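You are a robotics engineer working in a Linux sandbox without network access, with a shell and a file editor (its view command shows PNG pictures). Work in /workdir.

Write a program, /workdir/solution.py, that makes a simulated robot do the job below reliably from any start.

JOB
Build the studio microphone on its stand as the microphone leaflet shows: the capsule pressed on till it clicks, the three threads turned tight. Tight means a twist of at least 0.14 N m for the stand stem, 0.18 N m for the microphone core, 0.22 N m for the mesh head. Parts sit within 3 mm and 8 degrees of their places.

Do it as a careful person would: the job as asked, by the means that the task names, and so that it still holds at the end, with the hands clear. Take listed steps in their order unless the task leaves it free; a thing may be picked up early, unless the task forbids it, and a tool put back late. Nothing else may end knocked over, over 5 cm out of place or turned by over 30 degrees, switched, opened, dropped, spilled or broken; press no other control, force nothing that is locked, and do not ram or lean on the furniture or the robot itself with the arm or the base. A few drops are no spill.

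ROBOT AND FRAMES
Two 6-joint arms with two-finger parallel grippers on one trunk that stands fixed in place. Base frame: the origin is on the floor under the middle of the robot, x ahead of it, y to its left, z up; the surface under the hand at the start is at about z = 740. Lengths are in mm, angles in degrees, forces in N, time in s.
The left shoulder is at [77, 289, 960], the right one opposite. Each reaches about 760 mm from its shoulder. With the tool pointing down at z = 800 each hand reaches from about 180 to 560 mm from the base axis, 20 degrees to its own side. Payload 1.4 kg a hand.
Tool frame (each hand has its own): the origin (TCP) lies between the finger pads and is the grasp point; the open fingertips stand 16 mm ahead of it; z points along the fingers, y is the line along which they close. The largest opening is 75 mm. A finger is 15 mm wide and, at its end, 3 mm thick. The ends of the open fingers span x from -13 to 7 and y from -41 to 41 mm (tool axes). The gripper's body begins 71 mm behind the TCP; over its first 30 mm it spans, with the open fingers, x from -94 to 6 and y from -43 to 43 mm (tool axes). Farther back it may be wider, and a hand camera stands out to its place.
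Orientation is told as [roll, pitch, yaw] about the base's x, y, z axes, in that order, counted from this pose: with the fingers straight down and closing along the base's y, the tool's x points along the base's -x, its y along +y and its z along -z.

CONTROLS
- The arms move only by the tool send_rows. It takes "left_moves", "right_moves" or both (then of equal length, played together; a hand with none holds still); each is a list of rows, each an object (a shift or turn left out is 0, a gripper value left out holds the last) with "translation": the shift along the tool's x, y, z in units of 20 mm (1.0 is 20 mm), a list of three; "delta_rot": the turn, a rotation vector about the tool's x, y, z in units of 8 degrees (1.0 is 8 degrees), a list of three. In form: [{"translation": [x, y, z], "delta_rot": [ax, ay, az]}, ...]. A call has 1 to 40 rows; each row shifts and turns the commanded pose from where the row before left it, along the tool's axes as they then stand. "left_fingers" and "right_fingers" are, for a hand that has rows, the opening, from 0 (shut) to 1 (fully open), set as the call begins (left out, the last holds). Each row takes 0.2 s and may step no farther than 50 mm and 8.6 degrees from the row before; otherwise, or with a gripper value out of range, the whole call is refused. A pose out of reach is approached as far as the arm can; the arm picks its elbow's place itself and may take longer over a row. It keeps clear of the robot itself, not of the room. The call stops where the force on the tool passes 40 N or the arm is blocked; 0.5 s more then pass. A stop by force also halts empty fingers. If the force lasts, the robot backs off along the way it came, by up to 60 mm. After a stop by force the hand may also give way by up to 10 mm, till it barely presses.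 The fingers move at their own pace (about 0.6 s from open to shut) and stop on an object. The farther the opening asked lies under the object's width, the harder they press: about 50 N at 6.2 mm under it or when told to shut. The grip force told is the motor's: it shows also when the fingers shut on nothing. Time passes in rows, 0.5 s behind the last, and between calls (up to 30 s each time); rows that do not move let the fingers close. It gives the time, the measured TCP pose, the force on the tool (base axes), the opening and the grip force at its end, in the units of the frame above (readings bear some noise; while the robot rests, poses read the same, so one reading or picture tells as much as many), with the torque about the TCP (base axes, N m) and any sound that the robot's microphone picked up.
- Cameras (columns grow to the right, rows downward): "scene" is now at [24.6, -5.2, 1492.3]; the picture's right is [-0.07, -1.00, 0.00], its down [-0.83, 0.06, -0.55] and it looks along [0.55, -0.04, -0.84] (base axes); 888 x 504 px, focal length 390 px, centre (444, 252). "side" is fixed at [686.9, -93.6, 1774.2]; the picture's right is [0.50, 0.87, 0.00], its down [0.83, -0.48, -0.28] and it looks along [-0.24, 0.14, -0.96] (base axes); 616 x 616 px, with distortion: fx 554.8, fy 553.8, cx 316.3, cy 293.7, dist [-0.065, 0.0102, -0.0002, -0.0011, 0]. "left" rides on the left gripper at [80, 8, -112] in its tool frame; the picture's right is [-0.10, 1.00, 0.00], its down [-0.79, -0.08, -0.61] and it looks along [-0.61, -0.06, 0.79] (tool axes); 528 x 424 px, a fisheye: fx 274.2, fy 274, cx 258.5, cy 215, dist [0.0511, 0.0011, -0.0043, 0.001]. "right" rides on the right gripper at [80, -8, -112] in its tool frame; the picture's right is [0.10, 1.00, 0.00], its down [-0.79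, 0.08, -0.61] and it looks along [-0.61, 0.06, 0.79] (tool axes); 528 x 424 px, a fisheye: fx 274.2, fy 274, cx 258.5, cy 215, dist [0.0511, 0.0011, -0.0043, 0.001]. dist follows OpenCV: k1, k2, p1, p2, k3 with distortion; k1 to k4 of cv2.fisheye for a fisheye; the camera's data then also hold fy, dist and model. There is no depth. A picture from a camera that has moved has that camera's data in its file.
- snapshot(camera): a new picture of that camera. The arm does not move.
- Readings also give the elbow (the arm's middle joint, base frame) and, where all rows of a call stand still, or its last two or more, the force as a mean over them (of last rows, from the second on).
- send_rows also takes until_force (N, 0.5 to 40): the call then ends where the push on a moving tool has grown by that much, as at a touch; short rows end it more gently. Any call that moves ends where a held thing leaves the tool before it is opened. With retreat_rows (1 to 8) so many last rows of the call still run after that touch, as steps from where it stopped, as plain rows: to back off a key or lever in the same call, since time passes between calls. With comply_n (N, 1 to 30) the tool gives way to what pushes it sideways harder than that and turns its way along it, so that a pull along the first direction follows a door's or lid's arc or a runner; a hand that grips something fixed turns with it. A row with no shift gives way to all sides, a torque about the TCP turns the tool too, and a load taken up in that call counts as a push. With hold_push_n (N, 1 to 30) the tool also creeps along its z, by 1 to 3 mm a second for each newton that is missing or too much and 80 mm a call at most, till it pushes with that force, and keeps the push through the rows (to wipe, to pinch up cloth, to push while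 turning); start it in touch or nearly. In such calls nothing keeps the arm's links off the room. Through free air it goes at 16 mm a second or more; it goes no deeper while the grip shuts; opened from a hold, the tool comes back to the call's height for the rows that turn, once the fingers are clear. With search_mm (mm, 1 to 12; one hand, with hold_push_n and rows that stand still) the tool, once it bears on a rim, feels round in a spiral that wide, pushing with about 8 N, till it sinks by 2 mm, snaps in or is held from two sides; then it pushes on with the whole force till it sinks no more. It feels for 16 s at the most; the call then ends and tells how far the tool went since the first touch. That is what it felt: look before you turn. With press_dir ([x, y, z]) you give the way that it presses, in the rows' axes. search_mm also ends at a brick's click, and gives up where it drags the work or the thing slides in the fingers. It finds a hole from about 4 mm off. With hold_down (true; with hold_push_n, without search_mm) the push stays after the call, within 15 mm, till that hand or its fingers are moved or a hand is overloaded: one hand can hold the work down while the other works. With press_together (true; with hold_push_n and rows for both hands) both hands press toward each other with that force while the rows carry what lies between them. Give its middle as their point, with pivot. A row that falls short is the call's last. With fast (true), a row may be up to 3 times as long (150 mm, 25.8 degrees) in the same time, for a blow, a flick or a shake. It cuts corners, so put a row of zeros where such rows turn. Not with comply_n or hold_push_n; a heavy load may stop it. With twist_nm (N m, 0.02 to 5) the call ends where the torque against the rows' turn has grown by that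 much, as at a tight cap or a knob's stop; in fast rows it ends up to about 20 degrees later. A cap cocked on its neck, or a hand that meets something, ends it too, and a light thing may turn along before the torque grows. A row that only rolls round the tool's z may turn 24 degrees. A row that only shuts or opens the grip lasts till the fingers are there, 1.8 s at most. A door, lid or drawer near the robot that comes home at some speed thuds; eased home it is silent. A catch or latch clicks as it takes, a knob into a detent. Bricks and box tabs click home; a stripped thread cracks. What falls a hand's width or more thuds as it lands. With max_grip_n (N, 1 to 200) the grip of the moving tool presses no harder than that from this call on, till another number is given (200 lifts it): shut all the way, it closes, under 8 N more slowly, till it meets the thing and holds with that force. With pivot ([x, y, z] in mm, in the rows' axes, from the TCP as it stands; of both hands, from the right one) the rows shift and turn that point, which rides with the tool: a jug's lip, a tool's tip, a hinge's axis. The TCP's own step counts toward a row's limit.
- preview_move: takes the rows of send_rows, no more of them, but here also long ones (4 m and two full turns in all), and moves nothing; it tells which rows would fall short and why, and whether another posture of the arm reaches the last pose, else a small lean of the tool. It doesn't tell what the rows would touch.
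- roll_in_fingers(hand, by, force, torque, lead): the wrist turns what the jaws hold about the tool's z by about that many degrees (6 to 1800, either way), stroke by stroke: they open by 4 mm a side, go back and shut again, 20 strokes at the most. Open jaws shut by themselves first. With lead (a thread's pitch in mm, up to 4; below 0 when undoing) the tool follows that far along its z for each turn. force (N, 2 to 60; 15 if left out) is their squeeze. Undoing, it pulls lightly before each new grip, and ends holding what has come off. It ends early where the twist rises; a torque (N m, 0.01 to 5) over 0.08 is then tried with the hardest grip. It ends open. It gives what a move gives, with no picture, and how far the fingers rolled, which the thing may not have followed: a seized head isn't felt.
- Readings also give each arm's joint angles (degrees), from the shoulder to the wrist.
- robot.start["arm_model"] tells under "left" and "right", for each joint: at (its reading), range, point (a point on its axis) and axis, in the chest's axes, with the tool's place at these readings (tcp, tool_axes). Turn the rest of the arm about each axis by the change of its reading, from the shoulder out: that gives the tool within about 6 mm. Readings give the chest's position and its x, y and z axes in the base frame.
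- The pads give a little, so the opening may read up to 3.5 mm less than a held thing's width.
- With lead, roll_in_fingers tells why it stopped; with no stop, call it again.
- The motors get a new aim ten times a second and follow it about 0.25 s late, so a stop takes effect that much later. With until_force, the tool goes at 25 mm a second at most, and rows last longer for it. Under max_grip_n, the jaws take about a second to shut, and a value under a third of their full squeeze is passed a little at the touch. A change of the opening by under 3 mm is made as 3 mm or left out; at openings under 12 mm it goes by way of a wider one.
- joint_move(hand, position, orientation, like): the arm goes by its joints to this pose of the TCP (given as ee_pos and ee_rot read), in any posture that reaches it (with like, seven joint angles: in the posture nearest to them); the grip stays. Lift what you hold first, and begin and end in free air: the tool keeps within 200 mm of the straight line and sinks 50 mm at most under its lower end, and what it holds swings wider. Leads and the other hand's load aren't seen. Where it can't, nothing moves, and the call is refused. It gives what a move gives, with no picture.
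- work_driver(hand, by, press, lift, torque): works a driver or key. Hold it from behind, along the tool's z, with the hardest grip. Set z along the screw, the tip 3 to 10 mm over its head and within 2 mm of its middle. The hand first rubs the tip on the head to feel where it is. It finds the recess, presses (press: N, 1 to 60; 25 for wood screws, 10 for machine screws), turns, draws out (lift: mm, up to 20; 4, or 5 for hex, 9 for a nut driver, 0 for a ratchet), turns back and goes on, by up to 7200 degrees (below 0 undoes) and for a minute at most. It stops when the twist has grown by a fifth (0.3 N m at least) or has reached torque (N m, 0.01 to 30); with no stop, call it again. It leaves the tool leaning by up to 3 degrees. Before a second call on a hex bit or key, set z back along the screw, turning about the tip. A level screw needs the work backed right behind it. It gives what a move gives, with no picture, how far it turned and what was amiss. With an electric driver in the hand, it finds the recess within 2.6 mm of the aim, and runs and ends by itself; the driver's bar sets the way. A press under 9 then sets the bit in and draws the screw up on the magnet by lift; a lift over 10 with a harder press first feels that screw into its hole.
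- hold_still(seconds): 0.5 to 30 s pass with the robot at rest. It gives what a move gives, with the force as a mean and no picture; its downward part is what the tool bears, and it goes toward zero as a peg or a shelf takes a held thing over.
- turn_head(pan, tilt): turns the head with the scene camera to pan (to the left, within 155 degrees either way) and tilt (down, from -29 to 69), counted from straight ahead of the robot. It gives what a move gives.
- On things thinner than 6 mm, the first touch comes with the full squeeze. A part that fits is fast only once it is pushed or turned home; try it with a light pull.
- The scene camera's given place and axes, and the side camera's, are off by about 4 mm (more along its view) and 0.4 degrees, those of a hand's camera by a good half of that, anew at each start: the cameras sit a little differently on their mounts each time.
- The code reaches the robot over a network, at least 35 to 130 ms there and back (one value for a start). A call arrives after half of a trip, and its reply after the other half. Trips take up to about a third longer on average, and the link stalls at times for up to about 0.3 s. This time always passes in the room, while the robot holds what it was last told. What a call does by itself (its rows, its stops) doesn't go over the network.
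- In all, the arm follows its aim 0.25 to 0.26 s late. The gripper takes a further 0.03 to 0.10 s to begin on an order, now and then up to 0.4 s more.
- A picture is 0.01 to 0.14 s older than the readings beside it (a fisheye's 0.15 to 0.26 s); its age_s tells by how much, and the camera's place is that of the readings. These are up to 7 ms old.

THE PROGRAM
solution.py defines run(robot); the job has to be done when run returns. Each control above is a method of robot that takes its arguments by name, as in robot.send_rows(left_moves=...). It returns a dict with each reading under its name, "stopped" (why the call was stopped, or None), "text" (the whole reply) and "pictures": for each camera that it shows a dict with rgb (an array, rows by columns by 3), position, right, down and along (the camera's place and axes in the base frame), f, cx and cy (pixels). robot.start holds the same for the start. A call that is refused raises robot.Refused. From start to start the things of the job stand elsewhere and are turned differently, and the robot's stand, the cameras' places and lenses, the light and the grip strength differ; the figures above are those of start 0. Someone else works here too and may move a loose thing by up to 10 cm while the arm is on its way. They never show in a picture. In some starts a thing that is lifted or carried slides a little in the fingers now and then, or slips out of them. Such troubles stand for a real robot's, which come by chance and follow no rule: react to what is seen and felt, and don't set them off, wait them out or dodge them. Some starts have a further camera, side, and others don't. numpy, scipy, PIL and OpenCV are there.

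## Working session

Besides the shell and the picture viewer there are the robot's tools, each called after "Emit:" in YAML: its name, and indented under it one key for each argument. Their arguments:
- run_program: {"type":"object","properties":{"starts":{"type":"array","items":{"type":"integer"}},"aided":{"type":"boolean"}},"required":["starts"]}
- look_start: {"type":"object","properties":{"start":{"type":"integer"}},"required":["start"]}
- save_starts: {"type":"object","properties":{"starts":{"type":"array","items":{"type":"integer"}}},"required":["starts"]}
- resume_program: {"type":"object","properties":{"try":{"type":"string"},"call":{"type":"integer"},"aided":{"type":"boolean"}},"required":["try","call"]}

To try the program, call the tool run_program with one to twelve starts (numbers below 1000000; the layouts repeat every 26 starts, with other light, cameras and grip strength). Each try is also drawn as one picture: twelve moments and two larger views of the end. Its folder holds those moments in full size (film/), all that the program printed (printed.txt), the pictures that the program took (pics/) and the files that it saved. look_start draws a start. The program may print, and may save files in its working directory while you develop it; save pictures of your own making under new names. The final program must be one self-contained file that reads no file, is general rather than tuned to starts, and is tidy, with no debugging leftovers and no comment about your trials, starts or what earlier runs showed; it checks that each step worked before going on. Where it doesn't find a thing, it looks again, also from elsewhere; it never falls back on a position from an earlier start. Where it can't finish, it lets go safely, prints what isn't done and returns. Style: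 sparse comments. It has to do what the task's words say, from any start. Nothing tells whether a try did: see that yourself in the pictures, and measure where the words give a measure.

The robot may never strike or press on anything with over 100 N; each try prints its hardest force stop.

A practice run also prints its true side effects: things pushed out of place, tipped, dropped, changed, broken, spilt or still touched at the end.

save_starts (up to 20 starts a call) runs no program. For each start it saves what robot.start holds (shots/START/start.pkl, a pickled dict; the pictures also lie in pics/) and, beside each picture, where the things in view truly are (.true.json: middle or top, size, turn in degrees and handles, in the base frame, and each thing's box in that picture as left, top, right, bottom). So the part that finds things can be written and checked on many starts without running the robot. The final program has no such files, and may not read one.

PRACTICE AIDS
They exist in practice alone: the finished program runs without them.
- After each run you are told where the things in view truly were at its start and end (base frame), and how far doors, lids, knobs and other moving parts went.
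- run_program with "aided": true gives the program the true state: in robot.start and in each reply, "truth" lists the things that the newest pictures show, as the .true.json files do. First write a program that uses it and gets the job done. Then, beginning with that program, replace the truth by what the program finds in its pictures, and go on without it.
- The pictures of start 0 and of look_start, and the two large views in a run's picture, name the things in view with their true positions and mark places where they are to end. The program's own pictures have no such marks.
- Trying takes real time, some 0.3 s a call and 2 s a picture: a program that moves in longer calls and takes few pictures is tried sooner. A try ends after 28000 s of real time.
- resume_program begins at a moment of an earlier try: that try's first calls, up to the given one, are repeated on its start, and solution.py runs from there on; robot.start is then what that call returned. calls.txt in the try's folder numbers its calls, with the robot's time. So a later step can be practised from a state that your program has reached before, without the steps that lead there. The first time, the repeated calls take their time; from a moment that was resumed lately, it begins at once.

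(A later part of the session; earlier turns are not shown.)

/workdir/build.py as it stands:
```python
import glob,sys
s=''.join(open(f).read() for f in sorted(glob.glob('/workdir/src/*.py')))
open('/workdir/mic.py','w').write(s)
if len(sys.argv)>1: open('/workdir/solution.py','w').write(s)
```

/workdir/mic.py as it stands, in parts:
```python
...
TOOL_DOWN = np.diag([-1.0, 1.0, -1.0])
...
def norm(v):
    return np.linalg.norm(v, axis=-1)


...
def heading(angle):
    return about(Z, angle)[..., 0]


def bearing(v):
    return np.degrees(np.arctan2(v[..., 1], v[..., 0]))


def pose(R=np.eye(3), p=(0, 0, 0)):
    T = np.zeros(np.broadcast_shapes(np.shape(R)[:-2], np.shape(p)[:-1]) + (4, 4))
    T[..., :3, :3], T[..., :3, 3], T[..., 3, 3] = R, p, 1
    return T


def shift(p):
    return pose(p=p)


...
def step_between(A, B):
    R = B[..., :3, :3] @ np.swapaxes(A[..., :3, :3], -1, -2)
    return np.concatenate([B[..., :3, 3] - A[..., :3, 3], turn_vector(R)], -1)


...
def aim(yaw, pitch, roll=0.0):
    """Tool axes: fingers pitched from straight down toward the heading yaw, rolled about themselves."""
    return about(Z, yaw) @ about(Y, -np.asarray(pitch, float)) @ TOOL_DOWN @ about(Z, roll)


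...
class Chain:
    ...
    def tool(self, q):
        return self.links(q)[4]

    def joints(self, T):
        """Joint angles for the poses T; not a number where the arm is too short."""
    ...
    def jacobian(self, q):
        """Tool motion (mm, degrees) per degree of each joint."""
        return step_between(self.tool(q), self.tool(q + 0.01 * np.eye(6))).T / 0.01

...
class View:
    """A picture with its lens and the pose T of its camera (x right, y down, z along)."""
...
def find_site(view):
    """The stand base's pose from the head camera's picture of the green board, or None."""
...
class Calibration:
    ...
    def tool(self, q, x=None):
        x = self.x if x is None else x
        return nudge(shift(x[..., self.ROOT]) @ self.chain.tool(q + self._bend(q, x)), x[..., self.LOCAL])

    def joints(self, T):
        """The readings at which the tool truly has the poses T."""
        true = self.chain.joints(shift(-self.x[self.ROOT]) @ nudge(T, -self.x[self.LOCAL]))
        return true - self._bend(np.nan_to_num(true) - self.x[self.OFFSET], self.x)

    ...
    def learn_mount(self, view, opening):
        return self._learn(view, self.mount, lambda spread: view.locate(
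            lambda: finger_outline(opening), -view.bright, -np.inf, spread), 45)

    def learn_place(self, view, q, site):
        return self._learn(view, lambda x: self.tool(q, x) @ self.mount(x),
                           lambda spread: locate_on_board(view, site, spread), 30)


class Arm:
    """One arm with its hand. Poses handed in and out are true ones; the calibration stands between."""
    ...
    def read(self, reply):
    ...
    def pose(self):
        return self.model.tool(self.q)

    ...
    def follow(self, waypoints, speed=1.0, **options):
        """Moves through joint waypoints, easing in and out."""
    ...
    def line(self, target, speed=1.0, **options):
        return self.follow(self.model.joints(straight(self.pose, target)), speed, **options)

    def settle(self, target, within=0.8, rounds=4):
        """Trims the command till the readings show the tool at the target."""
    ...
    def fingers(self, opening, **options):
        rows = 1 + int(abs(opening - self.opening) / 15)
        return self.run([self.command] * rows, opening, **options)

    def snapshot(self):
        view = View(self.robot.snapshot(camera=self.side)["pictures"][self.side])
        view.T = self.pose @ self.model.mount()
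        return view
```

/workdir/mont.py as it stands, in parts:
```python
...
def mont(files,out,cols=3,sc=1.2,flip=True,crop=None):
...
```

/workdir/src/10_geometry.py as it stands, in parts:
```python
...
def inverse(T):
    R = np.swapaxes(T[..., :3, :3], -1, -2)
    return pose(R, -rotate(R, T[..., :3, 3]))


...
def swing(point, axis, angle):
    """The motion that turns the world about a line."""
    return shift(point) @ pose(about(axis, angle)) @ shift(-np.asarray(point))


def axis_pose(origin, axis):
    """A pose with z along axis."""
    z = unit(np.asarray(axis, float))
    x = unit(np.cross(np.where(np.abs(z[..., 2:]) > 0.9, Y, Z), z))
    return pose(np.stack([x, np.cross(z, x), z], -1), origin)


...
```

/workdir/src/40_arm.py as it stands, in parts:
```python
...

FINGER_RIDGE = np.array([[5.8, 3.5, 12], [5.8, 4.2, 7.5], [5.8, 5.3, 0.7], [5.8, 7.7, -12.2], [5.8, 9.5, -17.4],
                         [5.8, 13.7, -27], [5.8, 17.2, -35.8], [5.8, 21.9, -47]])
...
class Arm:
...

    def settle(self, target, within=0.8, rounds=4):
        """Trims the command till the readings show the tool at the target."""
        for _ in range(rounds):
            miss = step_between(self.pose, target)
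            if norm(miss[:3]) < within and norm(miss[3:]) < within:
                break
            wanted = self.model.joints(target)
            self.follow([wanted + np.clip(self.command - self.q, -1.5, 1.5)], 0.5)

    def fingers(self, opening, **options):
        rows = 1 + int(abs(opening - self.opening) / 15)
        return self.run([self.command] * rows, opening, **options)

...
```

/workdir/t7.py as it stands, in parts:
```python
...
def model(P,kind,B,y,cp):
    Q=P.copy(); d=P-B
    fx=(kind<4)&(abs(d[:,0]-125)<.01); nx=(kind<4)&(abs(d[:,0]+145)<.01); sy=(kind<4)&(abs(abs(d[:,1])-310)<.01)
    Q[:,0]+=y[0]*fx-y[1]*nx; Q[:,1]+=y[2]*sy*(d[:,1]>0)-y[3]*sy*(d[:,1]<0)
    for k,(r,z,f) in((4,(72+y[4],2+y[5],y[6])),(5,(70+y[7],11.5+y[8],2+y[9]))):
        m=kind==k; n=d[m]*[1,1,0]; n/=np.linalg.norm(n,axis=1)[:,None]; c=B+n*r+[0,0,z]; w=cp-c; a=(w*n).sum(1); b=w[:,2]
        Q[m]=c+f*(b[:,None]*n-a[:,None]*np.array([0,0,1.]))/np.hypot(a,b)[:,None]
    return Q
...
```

```bash
cd /workdir; cat > dev.py <<'E'
import sys,pickle
sys.path.insert(0,'/workdir')
from mic import *
np.set_printoptions(precision=1,suppress=True,linewidth=200)
def truth(r):
    t=r.get('truth') or []
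    if isinstance(t,dict): t=t['things']
    return {x['name']:x for x in t}
def tshow(r,*names):
    t=truth(r)
    return ' '.join('%s %s y%s t%s'%(n,x['centre'],x['yaw'],x['tilt']) for k,x in t.items() for n in names if n in k)
class Spy:
    def __init__(s,robot): s.r=robot; s.start=robot.start; s.Refused=robot.Refused; s.last={}; s.pics=[]
    def __getattr__(s,n):
        f=getattr(s.r,n)
        def g(**k):
            o=f(**k)
            if n=='snapshot': s.last=o
            return o
        return g
def begin(robot):
    robot.joint_move(hand='right',position=[280,-450,1000],orientation=[0,0,0])
    r=robot.joint_move(hand='left',position=[280,450,1000],orientation=[0,0,0])
    r=robot.turn_head(pan=0,tilt=58)
    site=find_site(View(robot.snapshot(camera='scene')['pictures']['scene']))
    arms={}
    for h in('left','right'):
        a=Arm(robot,h); a.read(r); a.command=a.chain.joints(pose(TOOL_DOWN,[280,450 if h=='left' else -450,1000])); arms[h]=a
    return site,arms
def look(a,site):
    v=a.snapshot(); T=a.pose
    g1=a.model.learn_mount(v,a.opening); g2=a.model.learn_place(v,a.q,site)
    print('look',g1,g2,step_between(T,a.pose))
    return v
E
cat > solution.py <<'E'
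import sys
sys.path.insert(0,'/workdir')
from dev import *
def run(robot):
    robot=Spy(robot)
    site,arms=begin(robot); B=site[:3,3]; print(B,tshow(robot.last,'base'))
    a=arms['left']; yaw=bearing(B-a.chain.root)
    for dy,p,d in((0,10,[-120,80,230]),(-25,30,[-80,60,130]),(25,30,[-80,20,130]),(0,40,[-60,40,100])):
        T=pose(aim(yaw+dy,p),B+d); a.follow([a.model.joints(T)]); print('miss',step_between(a.pose,T),a.command-a.q); look(a,site)
    a.fingers(0)
    T=pose(aim(yaw,40),B+[0,0,50]+110*heading(yaw+180+60)); a.line(T); look(a,site)
    T=shift([0,0,-30])@T; a.line(T); a.settle(T); print('settled',step_between(a.pose,T))
    log=[]
    np.set_printoptions(precision=2)
    c0=a.chain.tool(a.command)
    for dz in list(range(2,40,3))+list(range(34,0,-6)):
        a.run([a.chain.joints(shift([0,0,-dz])@c0)]*3)
        J=a.chain.jacobian(a.q)
        print(dz,a.pose[:3,3]-B,'F',a.force,'M',a.torque,'dq',a.command-a.q,a.reply['stopped'])
        log.append((a.q,a.command,a.force,a.torque,J))
        if a.reply['stopped'] or norm(a.force)>30: break
    pickle.dump(log,open('log.pkl','wb'))
    T=shift([0,0,4])@T; a.line(T); a.settle(T)
    c0=a.chain.tool(a.command); d=-heading(yaw+240)
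    for s in range(20,80,4):
        a.run([a.chain.joints(shift(d*s+[0,0,-7])@c0)]*3)
        print(s,a.pose[:3,3]-B,'F',a.force,'M',a.torque,'dq',a.command-a.q,a.reply['stopped'])
        log.append((a.q,a.command,a.force,a.torque,a.chain.jacobian(a.q)))
        if a.reply['stopped'] or norm(a.force)>25: break
    pickle.dump(log,open('log.pkl','wb'))
    a.line(shift([0,0,60])@T); look(a,site); print(tshow(robot.last,'base','board'))
    print(a.reply['text'])
E
python3 build.py
```

```text
(no output)
```

Emit:
run_program:
  starts: [8]
  aided: true

```text
start 8: the program ran to its end; ended at 66 s after 61 calls; force stops 0; side effects: none; picture: runs/010_start8/film.png
truly, at the start (base frame, mm): rubber damper middle [344.0, 169.0, 757.0], turned 58.0 degrees; microphone sleeve middle [469.0, 253.0, 776.0], turned 116.0 degrees; trim ring middle [381.0, -241.0, 756.0], turned -4.0 degrees; pop shield middle [542.0, -210.0, 852.0], turned -90.0 degrees; stand stem middle [432.0, 315.0, 764.0], turned -89.0 degrees; microphone core middle [597.0, 173.0, 770.0], turned -53.0 degrees; microphone capsule middle [602.0, -62.0, 762.0], turned -110.0 degrees; mesh head middle [599.0, -144.0, 775.0], turned -135.0 degrees; folded orange t-shirt middle [463.0, -410.0, 771.0], turned -89.0 degrees; folded orange t-shirt middle [473.0, -406.0, 750.0], turned -91.0 degrees; microphone stand base middle [480.0, 30.0, 768.0], turned -90.0 degrees; microphone work board middle [470.0, 30.0, 754.0], turned -90.0 degrees; earplug case middle [480.0, -695.0, 749.0], turned -2.0 degrees
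truly, at the end (base frame, mm): rubber damper middle [344.0, 169.0, 757.0], turned 58.0 degrees; microphone sleeve middle [469.0, 253.0, 776.0], turned 116.0 degrees; trim ring middle [381.0, -241.0, 756.0], turned -4.0 degrees; pop shield middle [543.0, -210.0, 852.0], turned -90.0 degrees; stand stem middle [432.0, 315.0, 764.0], turned -89.0 degrees; microphone core middle [597.0, 173.0, 770.0], turned -53.0 degrees; microphone capsule middle [602.0, -62.0, 762.0], turned -110.0 degrees; mesh head middle [599.0, -144.0, 775.0], turned -135.0 degrees; microphone stand base middle [480.0, 30.0, 768.0], turned -90.0 degrees; microphone work board middle [470.0, 30.0, 754.0], turned -90.0 degrees; folded orange t-shirt middle [463.0, -410.0, 771.0], turned -89.0 degrees; folded orange t-shirt middle [473.0, -406.0, 750.0], turned -91.0 degrees; earplug case middle [480.0, -695.0, 749.0], turned -2.0 degrees
0.31 -0.23 -0.24] None
24 [-76.53 -39.43  21.44] F [-1.6  1.3  0.5] M [0.03 0.02 0.01] dq [ 0.14  0.33 -0.28 -0.11 -0.14 -0.22] None
28 [-72.87 -36.97  21.35] F [-1.9  1.1 -0.1] M [0.   0.01 0.05] dq [ 0.08  0.37 -0.47  0.13 -0.18 -0.24] None
32 [-69.88 -36.43  21.53] F [-1.5  0.1  0.2] M [ 0.01 -0.01  0.06] dq [ 0.24  0.36 -0.45  0.23 -0.19 -0.36] None
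36 [-68.36 -36.82  21.18] F [-2.9  0.   0. ] M [ 0.   -0.02  0.02] dq [ 0.4   0.31 -0.35  0.04  0.39 -0.42] None
40 [-67.45 -37.32  21.15] F [-2.6 -0.6  0.7] M [-0.02 -0.05 -0.01] dq [ 0.63  0.39 -0.47  0.03  0.92 -0.52] None
44 [-66.62 -37.73  20.49] F [-3.9  0.5  1.9] M [-0.04 -0.06  0.01] dq [ 0.84  0.35 -0.41 -0.23  1.47 -0.63] None
48 [-65.8  -37.54  20.33] F [-4.3  0.1  2.1] M [-0.03 -0.06  0.01] dq [ 0.99  0.44 -0.46 -0.52  2.07 -0.69] None
52 [-64.99 -37.74  20.29] F [-5.  -0.4  1.3] M [-0.05 -0.06  0.01] dq [ 1.17  0.55 -0.66 -0.49  2.66 -0.83] None
56 [-63.96 -38.45  19.62] F [-5.3 -1.6  2.1] M [-0.01 -0.03  0.  ] dq [ 1.41  0.45 -0.5  -0.8   3.13 -1.04] None
60 [-63.64 -38.26  19.47] F [-5.7 -0.7  2.4] M [-0.05 -0.09 -0.02] dq [ 1.6   0.61 -0.78 -0.86  3.68 -1.12] None
64 [-62.72 -38.27  19.2 ] F [-6.2 -0.8  2.1] M [-0.05 -0.01 -0.05] dq [ 1.75  0.64 -0.76 -1.19  4.27 -1.17] None
68 [-61.8  -38.87  18.74] F [-6.8  0.2  2.2] M [-0.04 -0.05 -0.01] dq [ 1.95  0.61 -0.77 -1.32  4.85 -1.34] None
72 [-61.37 -38.69  18.75] F [-7.3 -0.2  1.5] M [-0.03 -0.08 -0.02] dq [ 2.16  0.73 -0.77 -1.82  5.3  -1.44] None
76 [-60.94 -38.3   18.87] F [-8.  -1.4  3. ] M [ 0.04  0.05 -0.02] dq [ 2.29  0.89 -0.84 -2.28  5.87 -1.64] None
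look False True [-1.   -0.6  -2.42  0.07 -0.2  -0.54]
base [480.0, 30.0, 768.0] y-90.0 t0 board [470.0, 30.0, 754.0] y-90.0 t0
time: 65.6
left_ee_pos: [387.1, -16.7, 830.5]
left_ee_rot: [-0.4, -38.4, -33.9]
left_wrist_force: [3.7, -4.4, -1.5]
left_moment: [0.02, 0.01, -0.08]
left_gripper_width: 0.0
left_gripper_force: 37.9
left_joint angles: [45.7, 26.7, 0.0, 113.3, 2.1, 97.0, 9.3]
left_elbow: [157.0, 201.0, 1196.2]
right_ee_pos: [279.3, -449.6, 1000.6]
right_ee_rot: [0.0, 0.1, 0.0]
right_wrist_force: [-0.5, -0.1, 0.6]
right_moment: [0.01, 0.04, 0.02]
right_gripper_width: 75.1
right_gripper_force: 0.1
right_joint angles: [-29.6, 6.9, 0.0, 92.6, 80.6, 90.1, -29.6]
right_elbow: [104.9, -325.8, 1222.1]
left joints allow a turn about the tool's z of: [130.0, -110.0]
chest position: [-0.2, 0.1, 960.0]
chest axes: [[1.0, 0.0, 0.0], [0.0, 1.0, 0.0], [0.0, 0.0, 1.0]]
head pan, tilt: [-0.1, 58.1]
```

```bash
cd /workdir; cat runs/010_start8/printed.txt | head -45; cat runs/010_start8/calls.txt | head -30
```

```text
[473.3  34.4 752. ] 
miss [ 0.7 -3.5 -0.8  0.1 -0.4 -0.2] [-0.3  0.3 -0.2 -0.3  0.4  0.3]
look True True [-6.2 -1.4  3.4 -0.5 -2.5  1.3]
miss [ 2.   2.6 -1.9  0.1  0.1  0.1] [ 0.3  0.4 -0.1 -0.  -0.2 -0.4]
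look True True [-1.5  3.2  0.4  0.2 -0.4  0.2]
miss [-0.9 -2.1 -0.7  0.5 -0.2 -0.1] [-0.3  0.4 -0.4  0.2  0.5  0.1]
look True True [-1.   0.8 -1.2  0.2 -0.1 -0.9]
miss [ 1.3  2.2  1.1 -0.3 -0.3 -0.5] [ 0.3 -0.3  0.2 -0.2 -0.6 -0.3]
look True True [ 0.6 -0.8 -0.9 -0.   0.   0.3]
look False True [ 0.9  2.2 -2.1  0.4  0.1 -0.4]
settled [ 0.6 -0.4  0.6  0.   0.1 -0.3]
2 [-98.29 -50.64  19.44] F [0.3 0.9 1.3] M [0. 0. 0.] dq [-0.02  0.44  0.06 -0.2   0.06 -0.28] None
5 [-97.66 -51.08  17.51] F [0.2 0.1 1.9] M [0.03 0.07 0.01] dq [ 0.03  0.54  0.08 -0.13 -0.01 -0.29] None
8 [-97.03 -51.71  17.28] F [0.2 0.4 4.2] M [ 0.07  0.1  -0.03] dq [ 0.04  0.93  0.04 -0.18 -0.03 -0.33] None
11 [-96.18 -52.74  17.14] F [-0.9  1.6  3.5] M [ 0.01  0.06 -0.02] dq [ 0.05  1.28  0.11 -0.28  0.01 -0.3 ] None
14 [-95.19 -53.7   17.02] F [-2.   2.7  5. ] M [0.03 0.11 0.  ] dq [ 0.14  1.63  0.13 -0.27 -0.18 -0.39] None
17 [-93.33 -55.48  16.81] F [-2.4  3.3  6.3] M [ 0.05  0.09 -0.03] dq [ 0.07  1.83  0.23  0.04 -0.21 -0.32] None
20 [-92.12 -56.71  16.79] F [-2.3  2.9  8.1] M [ 0.05  0.06 -0.01] dq [ 0.08  2.18  0.19  0.24 -0.2  -0.25] None
23 [-90.66 -58.09  16.57] F [-4.1  3.9  9.4] M [0.01 0.07 0.03] dq [ 0.04  2.44  0.23  0.44 -0.23 -0.22] None
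26 [-88.64 -59.87  16.49] F [-3.5  5.   9.3] M [ 0.04  0.08 -0.01] dq [ 0.07  2.66  0.15  1.11 -0.32 -0.27] None
29 [-86.68 -61.53  16.18] F [-4.3  4.5  9.5] M [ 0.02  0.03 -0.01] dq [ 0.11  2.84  0.25  1.44 -0.42 -0.27] None
32 [-84.51 -63.56  16.28] F [-4.2  3.5 10.1] M [ 0.01  0.05 -0.01] dq [ 0.07  3.04  0.26  2.04 -0.48 -0.26] None
35 [-79.11 -69.02  16.2 ] F [-2.7  2.1  7.4] M [-0.03 -0.04 -0.01] dq [ 0.09  2.59  0.47  4.22 -0.51 -0.22] None
38 [-74.05 -74.09  15.83] F [-1.8  1.2  6.8] M [ 0.   -0.01 -0.01] dq [ 0.11  2.12  1.09  5.52 -0.56 -0.25] None
34 [-74.41 -73.96  16.14] F [-0.2  0.4  5. ] M [-0.1  -0.11  0.01] dq [ 0.05  1.48  1.12  6.03 -0.5  -0.23] None
28 [-77.2  -71.11  16.48] F [ 0.7 -1.3  4. ] M [-0.12 -0.07  0.01] dq [ 0.08  0.98  1.12  5.4  -0.51 -0.25] None
22 [-81.02 -66.93  16.8 ] F [ 1.  -0.9  2.3] M [-0.01 -0.03 -0.02] dq [ 0.12  0.66  1.06  4.21 -0.59 -0.27] None
16 [-83.45 -64.8   17.64] F [ 2.2 -3.3 -0.1] M [-0.01 -0.08  0.04] dq [-0.04  0.13  1.05  3.85 -0.48 -0.15] None
10 [-87.56 -60.57  17.87] F [ 1.3 -1.6 -0.3] M [-0.06 -0.1   0.02] dq [ 0.04 -0.18  0.69  3.18 -0.5  -0.2 ] None
4 [-92.42 -55.64  17.98] F [ 2.1 -0.9 -0.1] M [-0.01 -0.05 -0.01] dq [ 0.09 -0.42  0.36  2.11 -0.49 -0.19] None
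20 [-80.1  -40.98  21.54] F [-2.2  1.1  0.8] M [ 0.02 -0.01  0.01] dq [ 0.14  0.35 -0.22 -0.31 -0.23 -0.24] None
24 [-76.53 -39.43  21.44] F [-1.6  1.3  0.5] M [0.03 0.02 0.01] dq [ 0.14  0.33 -0.28 -0.11 -0.14 -0.22] None
28 [-72.87 -36.97  21.35] F [-1.9  1.1 -0.1] M [0.   0.01 0.05] dq [ 0.08  0.37 -0.47  0.13 -0.18 -0.24] None
32 [-69.88 -36.43  21.53] F [-1.5  0.1  0.2] M [ 0.01 -0.01  0.06] dq [ 0.24  0.36 -0.45  0.23 -0.19 -0.36] None
36 [-68.36 -36.82  21.18] F [-2.9  0.   0. ] M [ 0.   -0.02  0.02] dq [ 0.4   0.31 -0.35  0.04  0.39 -0.42] None
40 [-67.45 -37.32  21.15] F [-2.6 -0.6  0.7] M [-0.02 -0.05 -0.01] dq [ 0.63  0.39 -0.47  0.03  0.92 -0.52] None
44 [-66.62 -37.73  20.49] F [-3.9  0.5  1.9] M [-0.04 -0.06  0.01] dq [ 0.84  0.35 -0.41 -0.23  1.47 -0.63] None
48 [-65.8  -37.54  20.33] F [-4.3  0.1  2.1] M [-0.03 -0.06  0.01] dq [ 0.99  0.44 -0.46 -0.52  2.07 -0.69] None
52 [-64.99 -37.74  20.29] F [-5.  -0.4  1.3] M [-0.05 -0.06  0.01] dq [ 1.17  0.55 -0.66 -0.49  2.66 -0.83] None
56 [-63.96 -38.45  19.62] F [-5.3 -1.6  2.1] M [-0.01 -0.03  0.  ] dq [ 1.41  0.45 -0.5  -0.8   3.13 -1.04] None
60 [-63.64 -38.26  19.47] F [-5.7 -0.7  2.4] M [-0.05 -0.09 -0.02] dq [ 1.6   0.61 -0.78 -0.86  3.68 -1.12] None
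64 [-62.72 -38.27  19.2 ] F [-6.2 -0.8  2.1] M [-0.05 -0.01 -0.05] dq [ 1.75  0.64 -0.76 -1.19  4.27 -1.17] None
68 [-61.8  -38.87  18.74] F [-6.8  0.2  2.2] M [-0.04 -0.05 -0.01] dq [ 1.95  0.61 -0.77 -1.32  4.85 -1.34] None
72 [-61.37 -38.69  18.75] F [-7.3 -0.2  1.5] M [-0.03 -0.08 -0.02] dq [ 2.16  0.73 -0.77 -1.82  5.3  -1.44] None
76 [-60.94 -38.3   18.87] F [-8.  -1.4  3. ] M [ 0.04  0.05 -0.02] dq [ 2.29  0.89 -0.84 -2.28  5.87 -1.64] None
1 0.8 s joint_move
2 2.0 s joint_move
3 3.3 s turn_head
4 3.3 s snapshot
5 6.4 s send_rows
6 6.4 s snapshot
7 8.4 s send_rows
8 8.5 s snapshot
9 10.9 s send_rows
10 10.9 s snapshot
11 12.7 s send_rows
12 12.8 s snapshot
13 14.9 s send_rows
14 16.5 s send_rows
15 16.6 s snapshot
16 17.7 s send_rows
17 18.5 s send_rows
18 19.3 s send_rows
19 20.0 s send_rows
20 20.8 s send_rows
21 21.9 s send_rows
22 23.1 s send_rows
23 24.2 s send_rows
24 25.4 s send_rows
25 26.6 s send_rows
26 27.7 s send_rows
27 28.9 s send_rows
28 30.1 s send_rows
29 31.2 s send_rows
30 32.4 s send_rows
```

View /workdir/runs/010_start8/film.png

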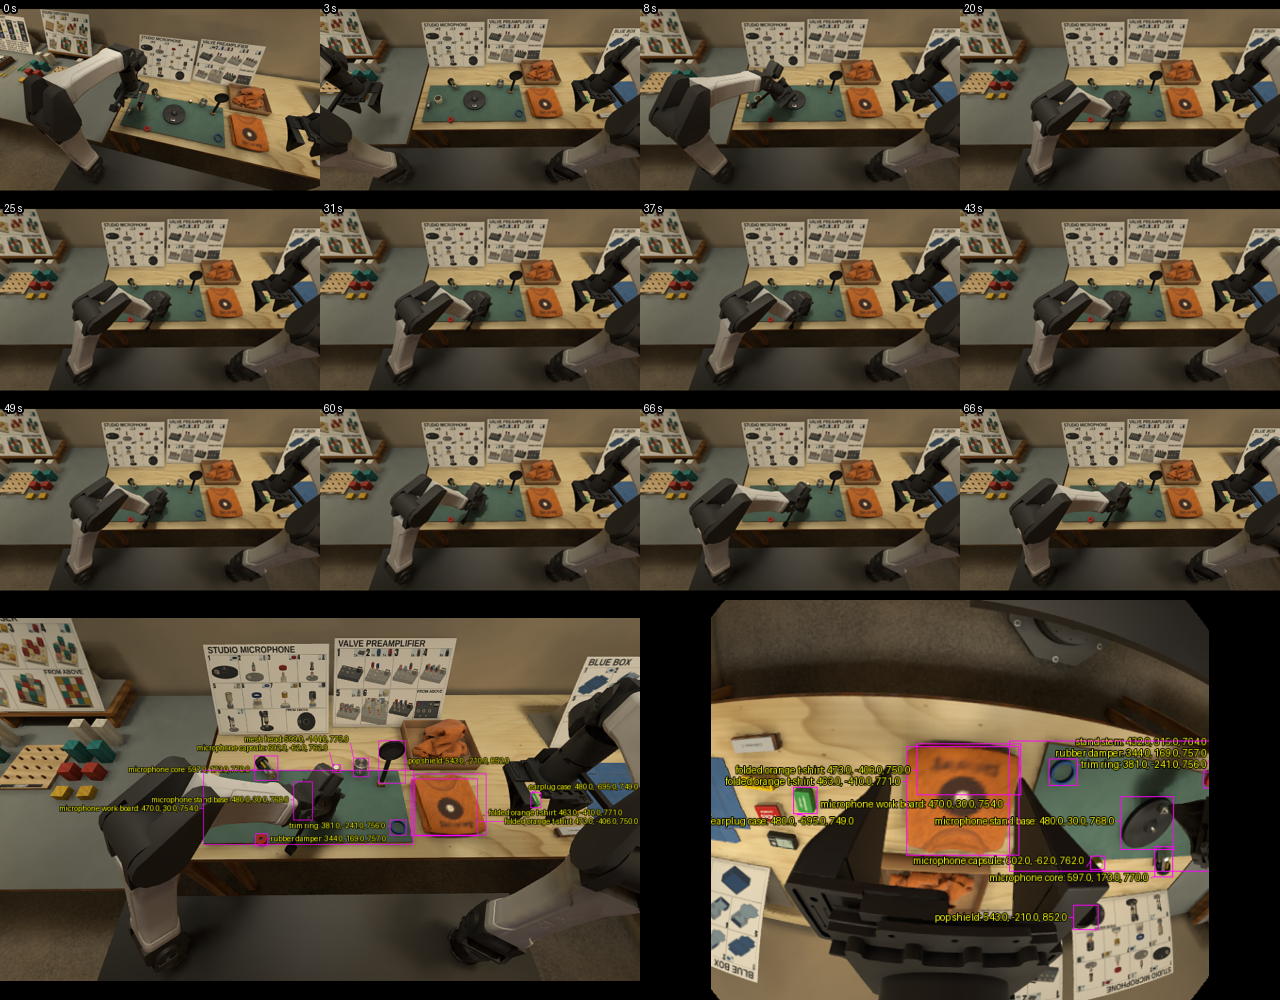

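```bash
cd /workdir; cat > t12.py <<'E'
from dev import *
np.set_printoptions(precision=3)
log=pickle.load(open('runs/010_start8/log.pkl','rb'))
A=[];D=[]
for q,c,F,M,J in log:
    tau=-(J[:3].T@F/1000*57.3+J[3:].T@M)
    A.append(tau);D.append(c-q)
A=np.array(A);D=np.array(D)
for j in range(6):
    print(j,np.polyfit(D[:,j],A[:,j],1),np.std(A[:,j]-np.polyval(np.polyfit(D[:,j],A[:,j],1),D[:,j])))
print(np.c_[D[:,1],A[:,1],D[:,3],A[:,3],D[:,4],A[:,4]])
E
python3 t12.py; ls runs/010_start8/pics; python3 -c "
from mont import *
import glob
mont(sorted(glob.glob('runs/010_start8/pics/*left.png')),'pics/a.png',3,1.0)"
```

```text
0 [ 1.297 -0.088] 0.25213565899175305
1 [ 1.185 -0.14 ] 0.5427122105745507
2 [ 1.475 -0.003] 0.3079166945801338
3 [ 0.207 -0.255] 0.23286057837390606
4 [0.183 0.02 ] 0.11288783536283659
5 [0.186 0.048] 0.044682095772248145
[[ 0.438  0.48  -0.202  0.052  0.058 -0.157]
 [ 0.536  0.77  -0.125  0.161 -0.006 -0.038]
 [ 0.928  1.683 -0.176  0.332 -0.028 -0.079]
 [ 1.28   1.138 -0.284 -0.022  0.01  -0.087]
 [ 1.629  1.45  -0.269 -0.219 -0.181 -0.108]
 [ 1.833  1.897  0.037 -0.198 -0.206 -0.153]
 [ 2.177  2.796  0.244  0.134 -0.2   -0.166]
 [ 2.442  3.03   0.444 -0.076 -0.23  -0.098]
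 [ 2.663  2.906  1.108 -0.16  -0.324 -0.284]
 [ 2.835  3.03   1.436 -0.096 -0.42  -0.154]
 [ 3.037  3.48   2.045  0.179 -0.478 -0.037]
 [ 2.593  2.803  4.225  0.4   -0.507 -0.032]
 [ 2.117  2.782  5.523  0.57  -0.558 -0.015]
 [ 1.484  2.407  6.028  0.782 -0.498 -0.094]
 [ 0.98   2.272  5.398  0.978 -0.506  0.052]
 [ 0.663  1.345  4.213  0.609 -0.585 -0.026]
 [ 0.134  0.776  3.848  0.852 -0.476  0.091]
 [-0.177  0.376  3.175  0.503 -0.497  0.015]
 [-0.42   0.404  2.109  0.475 -0.487 -0.144]
 [ 0.352 -0.101 -0.314 -0.42  -0.225  0.072]
 [ 0.326 -0.205 -0.113 -0.419 -0.137 -0.007]
 [ 0.371 -0.46   0.13  -0.479 -0.179  0.039]
 [ 0.362 -0.135  0.228 -0.23  -0.191  0.097]
 [ 0.314 -0.399  0.042 -0.452  0.393  0.288]
 [ 0.393  0.067  0.033 -0.203  0.919  0.346]
 [ 0.348  0.3   -0.226 -0.414  1.474  0.342]
 [ 0.438  0.373 -0.523 -0.413  2.068  0.435]
 [ 0.553 -0.018 -0.486 -0.542  2.662  0.591]
 [ 0.448  0.395 -0.801 -0.39   3.133  0.779]
 [ 0.613  0.428 -0.864 -0.483  3.684  0.723]
 [ 0.643  0.164 -1.186 -0.658  4.266  0.852]
 [ 0.609  0.019 -1.318 -0.867  4.849  0.75 ]
 [ 0.732 -0.312 -1.824 -0.969  5.298  0.837]
 [ 0.887  0.256 -2.283 -0.922  5.866  1.107]]
000_left.json
000_left.png
000_right.json
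000_right.png
000_scene.json
000_scene.png
000_side.json
000_side.png
004_scene.json
004_scene.png
006_left.json
006_left.png
009_left.json
009_left.png
011_left.json
011_left.png
013_left.json
013_left.png
017_left.json
017_left.png
072_left.json
072_left.png
```

View /workdir/pics/a.png

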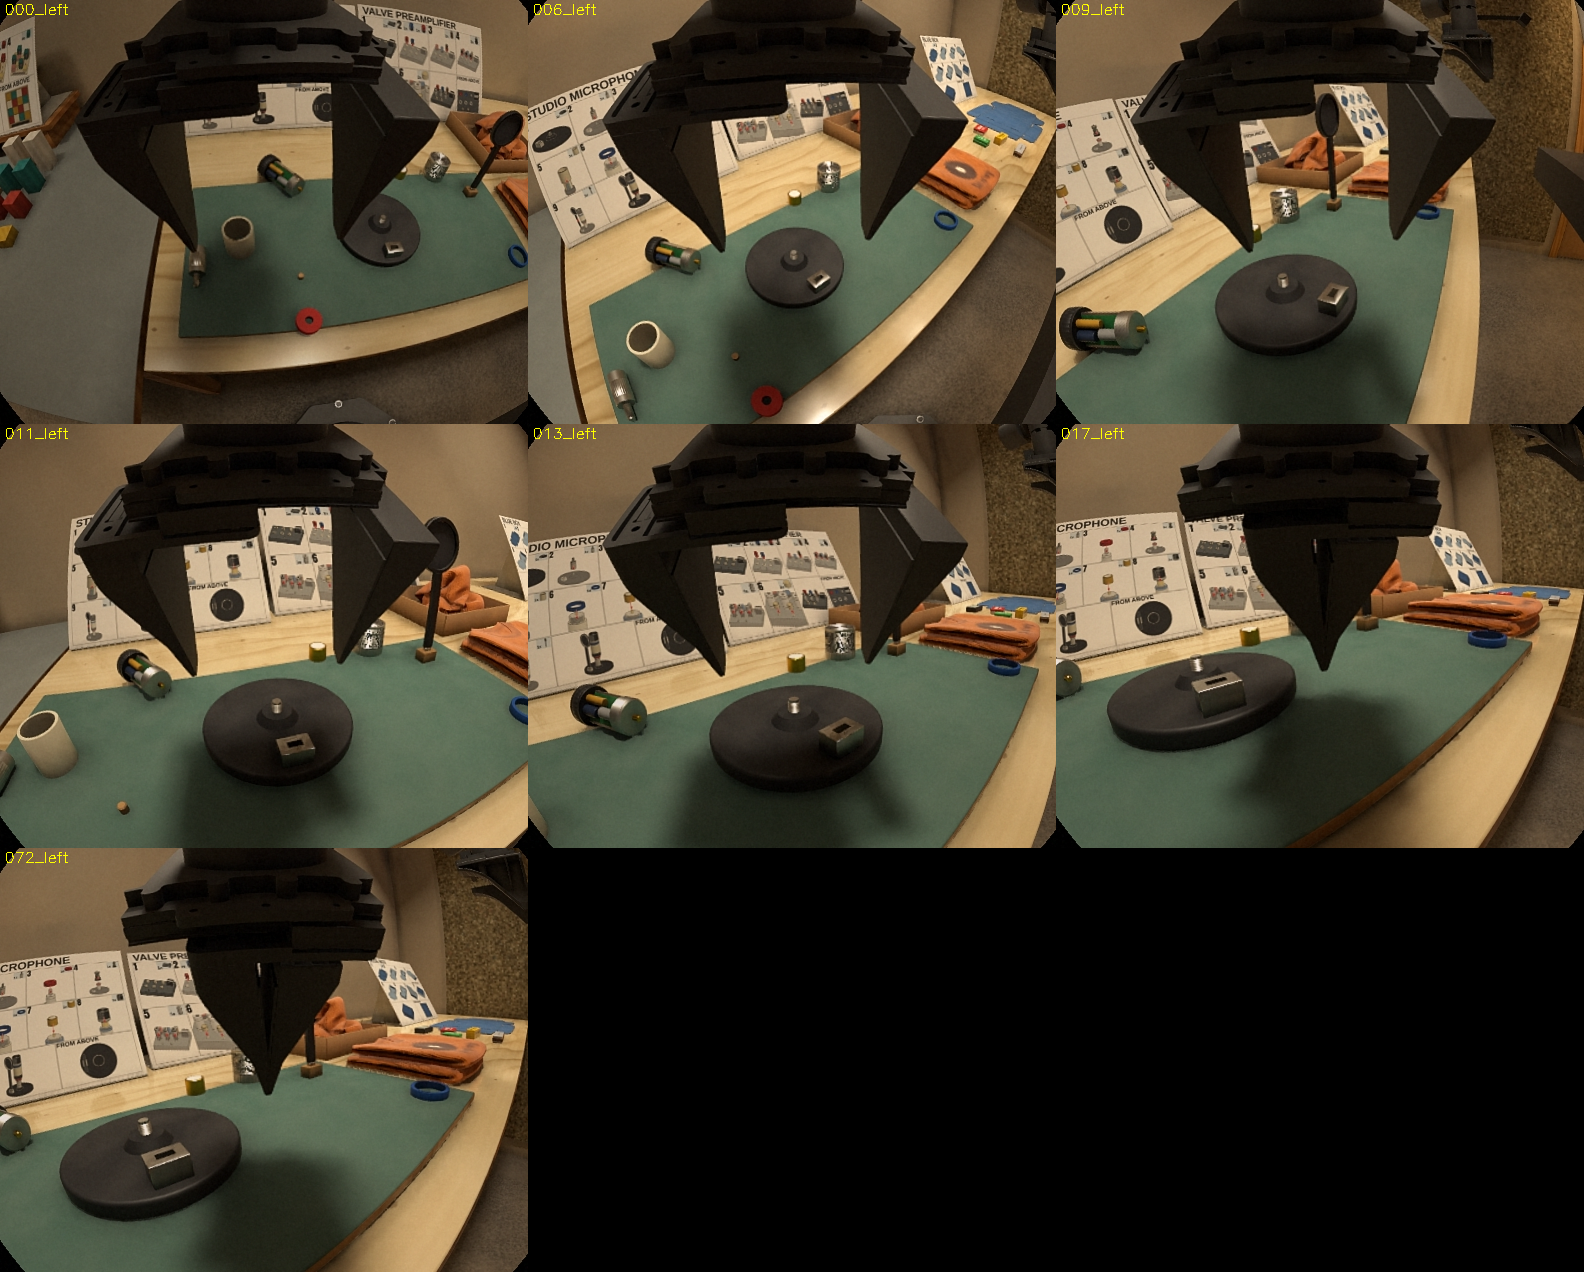

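```bash
cd /workdir
python3 - <<'E'
s=open('src/40_arm.py').read()
old=s[s.index('    def settle('):s.index('    def fingers(')]
new='''    def settle(self, target, within=0.6, rounds=5):
        """Trims the command, past the joints' friction, till the readings show the tool at the target."""
        for _ in range(rounds):
            miss = step_between(self.pose, target)
            if norm(miss[:3]) < within and norm(miss[3:]) < within:
                break
            error, lead = self.model.joints(target) - self.q, self.command - self.q
            way = np.sign(error)
            lead = np.where(np.abs(error) > DEAD_BAND * within, way * np.maximum(way * lead, FRICTION) + error, lead)
            self.follow([self.q + lead], 0.5)

    def lean(self, q, force, torque=(0, 0, 0)):
        """The lead of the command with which the tool exerts this force (N) and torque (N m)."""
        return self.chain.jacobian(q).T @ np.r_[np.degrees(force) / 1000, torque] / STIFFNESS

    @property
    def effort(self):
        """Force and torque that the tool exerts, from how far the joints trail their command."""
        wrench = np.linalg.solve(self.chain.jacobian(self.q).T, STIFFNESS * (self.command - self.q))
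        return np.r_[np.radians(wrench[:3]) * 1000, wrench[3:]]

'''
s=s.replace(old,new)
s=s.replace('''FINGER_RIDGE =''','''STIFFNESS = np.radians([80, 80, 80, 10, 10, 10])
FRICTION = np.array([0.22, 0.3, 0.3, 0.2, 0.2, 0.22])
DEAD_BAND = np.array([0.07, 0.07, 0.08, 0.15, 0.2, 0.4])
FINGER_RIDGE =''',1)
open('src/40_arm.py','w').write(s)
E
cat > solution.py <<'E'
import sys
sys.path.insert(0,'/workdir')
from dev import *
def st(a,T):
    for i in range(5):
        c=a.command.copy(); a.settle(T,rounds=1)
        if (c==a.command).all(): break
        print('   settle',step_between(a.pose,T).round(2),(a.command-a.q).round(2))
def run(robot):
    robot=Spy(robot); np.set_printoptions(precision=2)
    site,arms=begin(robot); B=site[:3,3]; off=B-[480,30,752]; print(B)
    a=arms['left']; yaw=bearing(B-a.chain.root)
    for dy,p,d in((0,10,[-120,80,230]),(-25,30,[-80,60,130]),(25,30,[-80,20,130]),(0,40,[-60,40,100])):
        T=pose(aim(yaw+dy,p),B+d); a.follow([a.model.joints(T)]); look(a,site)
    P=axis_pose(np.array([432,315,764])+off+31*heading(1),-heading(1))
    T=pose(aim(1,45),P[:3,3]+P[:3,2]*27+[0,0,7.5])
    a.follow([a.model.joints(shift([0,0,120])@T)]); a.fingers(45); look(a,site)
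    a.line(shift([0,0,30])@T); look(a,site); a.line(T); st(a,T); look(a,site); st(a,T)
    a.fingers(0,max_grip_n=30); a.fingers(0); print('open',a.opening,a.reply['left_gripper_force'],step_between(T,a.pose))
    G=inverse(a.pose)@P; G[1,3]=0
    a.line(shift([0,0,120])@T); look(a,site); print(tshow(robot.last,'stem'),a.opening)
    up=G[:3,2]; print(G)
    R=aim(yaw+35,45); T=pose(R,B+[0,0,33+3]-R@G[:3,3])
    a.line(shift([0,0,60])@T); look(a,site); a.line(shift([0,0,10])@T); st(a,shift([0,0,10])@T); look(a,site); a.line(T); st(a,T); look(a,site); st(a,T)
    print(tshow(robot.last,'stem','base'))
    def show(n):
        print(n,(a.pose@G)[:3,3]-B,(a.pose@G)[:3,2],'yaw %.1f'%bearing(a.pose[:3,2]),'eff',a.effort,'F',a.force,a.torque,a.opening,a.reply['stopped'],[k for k in a.reply if 'sound' in k or 'heard' in k])
    for dz in(2,4,6,8,10):
        q=a.model.joints(shift([0,0,-dz])@T); a.follow([q+a.lean(q,[0,0,-1])],.3); show(dz)
    z=(a.pose@G)[2,3]-B[2]
    T=shift([0,0,z-36])@T
    q=a.model.joints(T); a.follow([q+a.lean(q,[0,0,-5])],.3); show('push'); look(a,site); print(tshow(robot.last,'stem','base'))
    for stroke in range(6):
        qs=[a.model.joints(swing(B,Z,-t)@T) for t in range(0,71,5)]
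        a.follow([q+a.lean(q,[0,0,-4]) for q in qs],.7); show('turned')
        look(a,site); print(tshow(robot.last,'stem','base'))
        a.follow([a.q]); a.fingers(40); show('open')
        dz=(a.pose@G)[2,3]-(T@G)[2,3]
        a.follow([a.model.joints(swing(B,Z,-t)@T) for t in range(70,-1,-5)]); st(a,T)
        a.fingers(0); a.fingers(0); show('closed')
    print(a.reply['text'])
E
python3 build.py
```

```text
(no output)
```

Emit:
run_program:
  starts: [8]
  aided: true

```text
start 8: the program ran to its end; ended at 173 s after 120 calls; force stops 0; side effects: mic base is still touched; picture: runs/011_start8/film.png
truly, at the start (base frame, mm): rubber damper middle [344.0, 169.0, 757.0], turned 58.0 degrees; microphone sleeve middle [469.0, 253.0, 776.0], turned 116.0 degrees; trim ring middle [381.0, -241.0, 756.0], turned -4.0 degrees; pop shield middle [542.0, -210.0, 852.0], turned -90.0 degrees; stand stem middle [432.0, 315.0, 764.0], turned -89.0 degrees; microphone core middle [597.0, 173.0, 770.0], turned -53.0 degrees; microphone capsule middle [602.0, -62.0, 762.0], turned -110.0 degrees; mesh head middle [599.0, -144.0, 775.0], turned -135.0 degrees; folded orange t-shirt middle [463.0, -410.0, 771.0], turned -89.0 degrees; folded orange t-shirt middle [473.0, -406.0, 750.0], turned -91.0 degrees; microphone stand base middle [480.0, 30.0, 768.0], turned -90.0 degrees; microphone work board middle [470.0, 30.0, 754.0], turned -90.0 degrees; earplug case middle [480.0, -695.0, 749.0], turned -2.0 degrees
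truly, at the end (base frame, mm): rubber damper middle [344.0, 169.0, 757.0], turned 58.0 degrees; microphone sleeve middle [469.0, 253.0, 776.0], turned 116.0 degrees; trim ring middle [381.0, -241.0, 756.0], turned -4.0 degrees; pop shield middle [543.0, -210.0, 852.0], turned -90.0 degrees; stand stem middle [381.0, 315.0, 764.0], turned -89.0 degrees; microphone core middle [597.0, 173.0, 770.0], turned -53.0 degrees; microphone capsule middle [602.0, -62.0, 762.0], turned -110.0 degrees; mesh head middle [599.0, -144.0, 775.0], turned -135.0 degrees; microphone stand base middle [483.0, 28.0, 768.0], turned -77.0 degrees; microphone work board middle [470.0, 30.0, 754.0], turned -90.0 degrees; folded orange t-shirt middle [463.0, -410.0, 771.0], turned -89.0 degrees; folded orange t-shirt middle [473.0, -406.0, 750.0], turned -91.0 degrees; earplug case middle [480.0, -695.0, 749.0], turned -2.0 degrees; microphone leaflet middle [885.0, 170.0, 873.0], turned -89.0 degrees
1.61] [-0.36  0.93  0.  ] yaw -71.1 eff [ 0.38  1.83 -3.69 -0.13 -0.15  0.07] F [-4.9 -0.3  2.3] [-0.05 -0.03  0.08] 0.0 None []
look False True [-1.3   0.58  0.26 -0.3  -0.29  0.17]
stem [381.0, 315.0, 764.0] y-89.0 t90 base [483.0, 28.0, 768.0] y-77.0 t0
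open [-21.26 -11.19  24.26] [-0.34  0.94 -0.01] yaw -74.1 eff [ 0.52 -1.02 -1.76  0.13 -0.29  0.28] F [-3.6  1.4  3.3] [-0.07 -0.16 -0.06] 29.3 None []
   settle [-0.62 -0.2  -0.19  0.2  -0.05  0.15] [-0.46  0.37 -0.63  0.9   0.71  0.48]
   settle [-0.32  0.31 -0.24 -0.52  0.14  0.04] [-0.29  0.21 -0.27  0.58  0.24  0.52]
closed [-0.06 -0.23 23.79] [-1.   -0.04  0.  ] yaw 2.8 eff [ 0.38 -2.07 -0.28  0.38  0.16  0.32] F [-0.7  1.   1. ] [ 0.02  0.01 -0.04] 0.0 None []
turned [-11.73  -9.38  21.89] [-0.35  0.94 -0.01] yaw -71.3 eff [ 2.06  1.28 -3.18  0.21  0.27 -0.15] F [-3.3 -0.8  4.3] [-0.08 -0.08  0.01] 0.0 None []
look False True [-1.43  0.87  0.15 -0.2  -0.25  0.03]
stem [381.0, 315.0, 764.0] y-89.0 t90 base [483.0, 28.0, 768.0] y-77.0 t0
open [-21.02 -12.02  25.11] [-0.34  0.94 -0.02] yaw -74.2 eff [ 0.51 -0.87 -2.04  0.08 -0.31  0.25] F [-2.4  1.1  2.6] [-0.03  0.01  0.  ] 29.0 None []
   settle [ 0.54 -1.3  -0.05 -0.36  0.05 -0.29] [-0.44  0.39  0.25  0.49  0.23  0.5 ]
   settle [ 0.17 -1.25  0.42 -0.21  0.15 -0.31] [ 0.01  0.37  0.15 -0.12 -0.61  0.49]
   settle [ 0.29 -0.62 -0.14 -0.07 -0.05 -0.38] [ 0.02  0.41 -0.21 -0.56 -0.86  0.27]
   settle [ 0.25 -0.14  0.04 -0.09 -0.14  0.33] [-0.07  0.45  0.25 -0.56 -0.61  0.12]
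closed [ 0.24 -1.62 23.76] [-1.   -0.03  0.  ] yaw 1.4 eff [-0.16  0.03 -1.54 -0.09 -0.19 -0.04] F [-0.9  0.   1.6] [ 0.02  0.   -0.03] 0.0 None []
time: 172.7
left_ee_pos: [457.8, 29.8, 779.2]
left_ee_rot: [1.1, -43.2, 0.0]
left_wrist_force: [-0.9, 0.0, 1.6]
left_mean force: [-0.88, 0.36, 1.92]
left_moment: [0.02, 0.0, -0.03]
left_gripper_width: 0.0
left_gripper_force: 37.4
left_joint angles: [40.9, 40.1, 0.0, 106.3, -1.1, 117.5, 32.5]
left_elbow: [203.8, 175.9, 1161.8]
right_ee_pos: [279.5, -449.7, 1000.1]
right_ee_rot: [0.1, 0.1, 0.0]
right_wrist_force: [-0.9, 0.3, -0.6]
right_mean force: [-0.09, 0.17, 0.16]
right_moment: [0.03, 0.08, 0.02]
right_gripper_width: 75.1
right_gripper_force: 0.0
right_joint angles: [-29.6, 7.0, 0.0, 92.6, 80.6, 90.0, -29.6]
right_elbow: [104.9, -326.1, 1221.9]
left joints allow a turn about the tool's z of: [150.0, -80.0]
chest position: [-0.2, 0.1, 960.0]
chest axes: [[1.0, 0.0, 0.0], [0.0, 1.0, 0.0], [0.0, 0.0, 1.0]]
head pan, tilt: [-0.1, 58.1]
```

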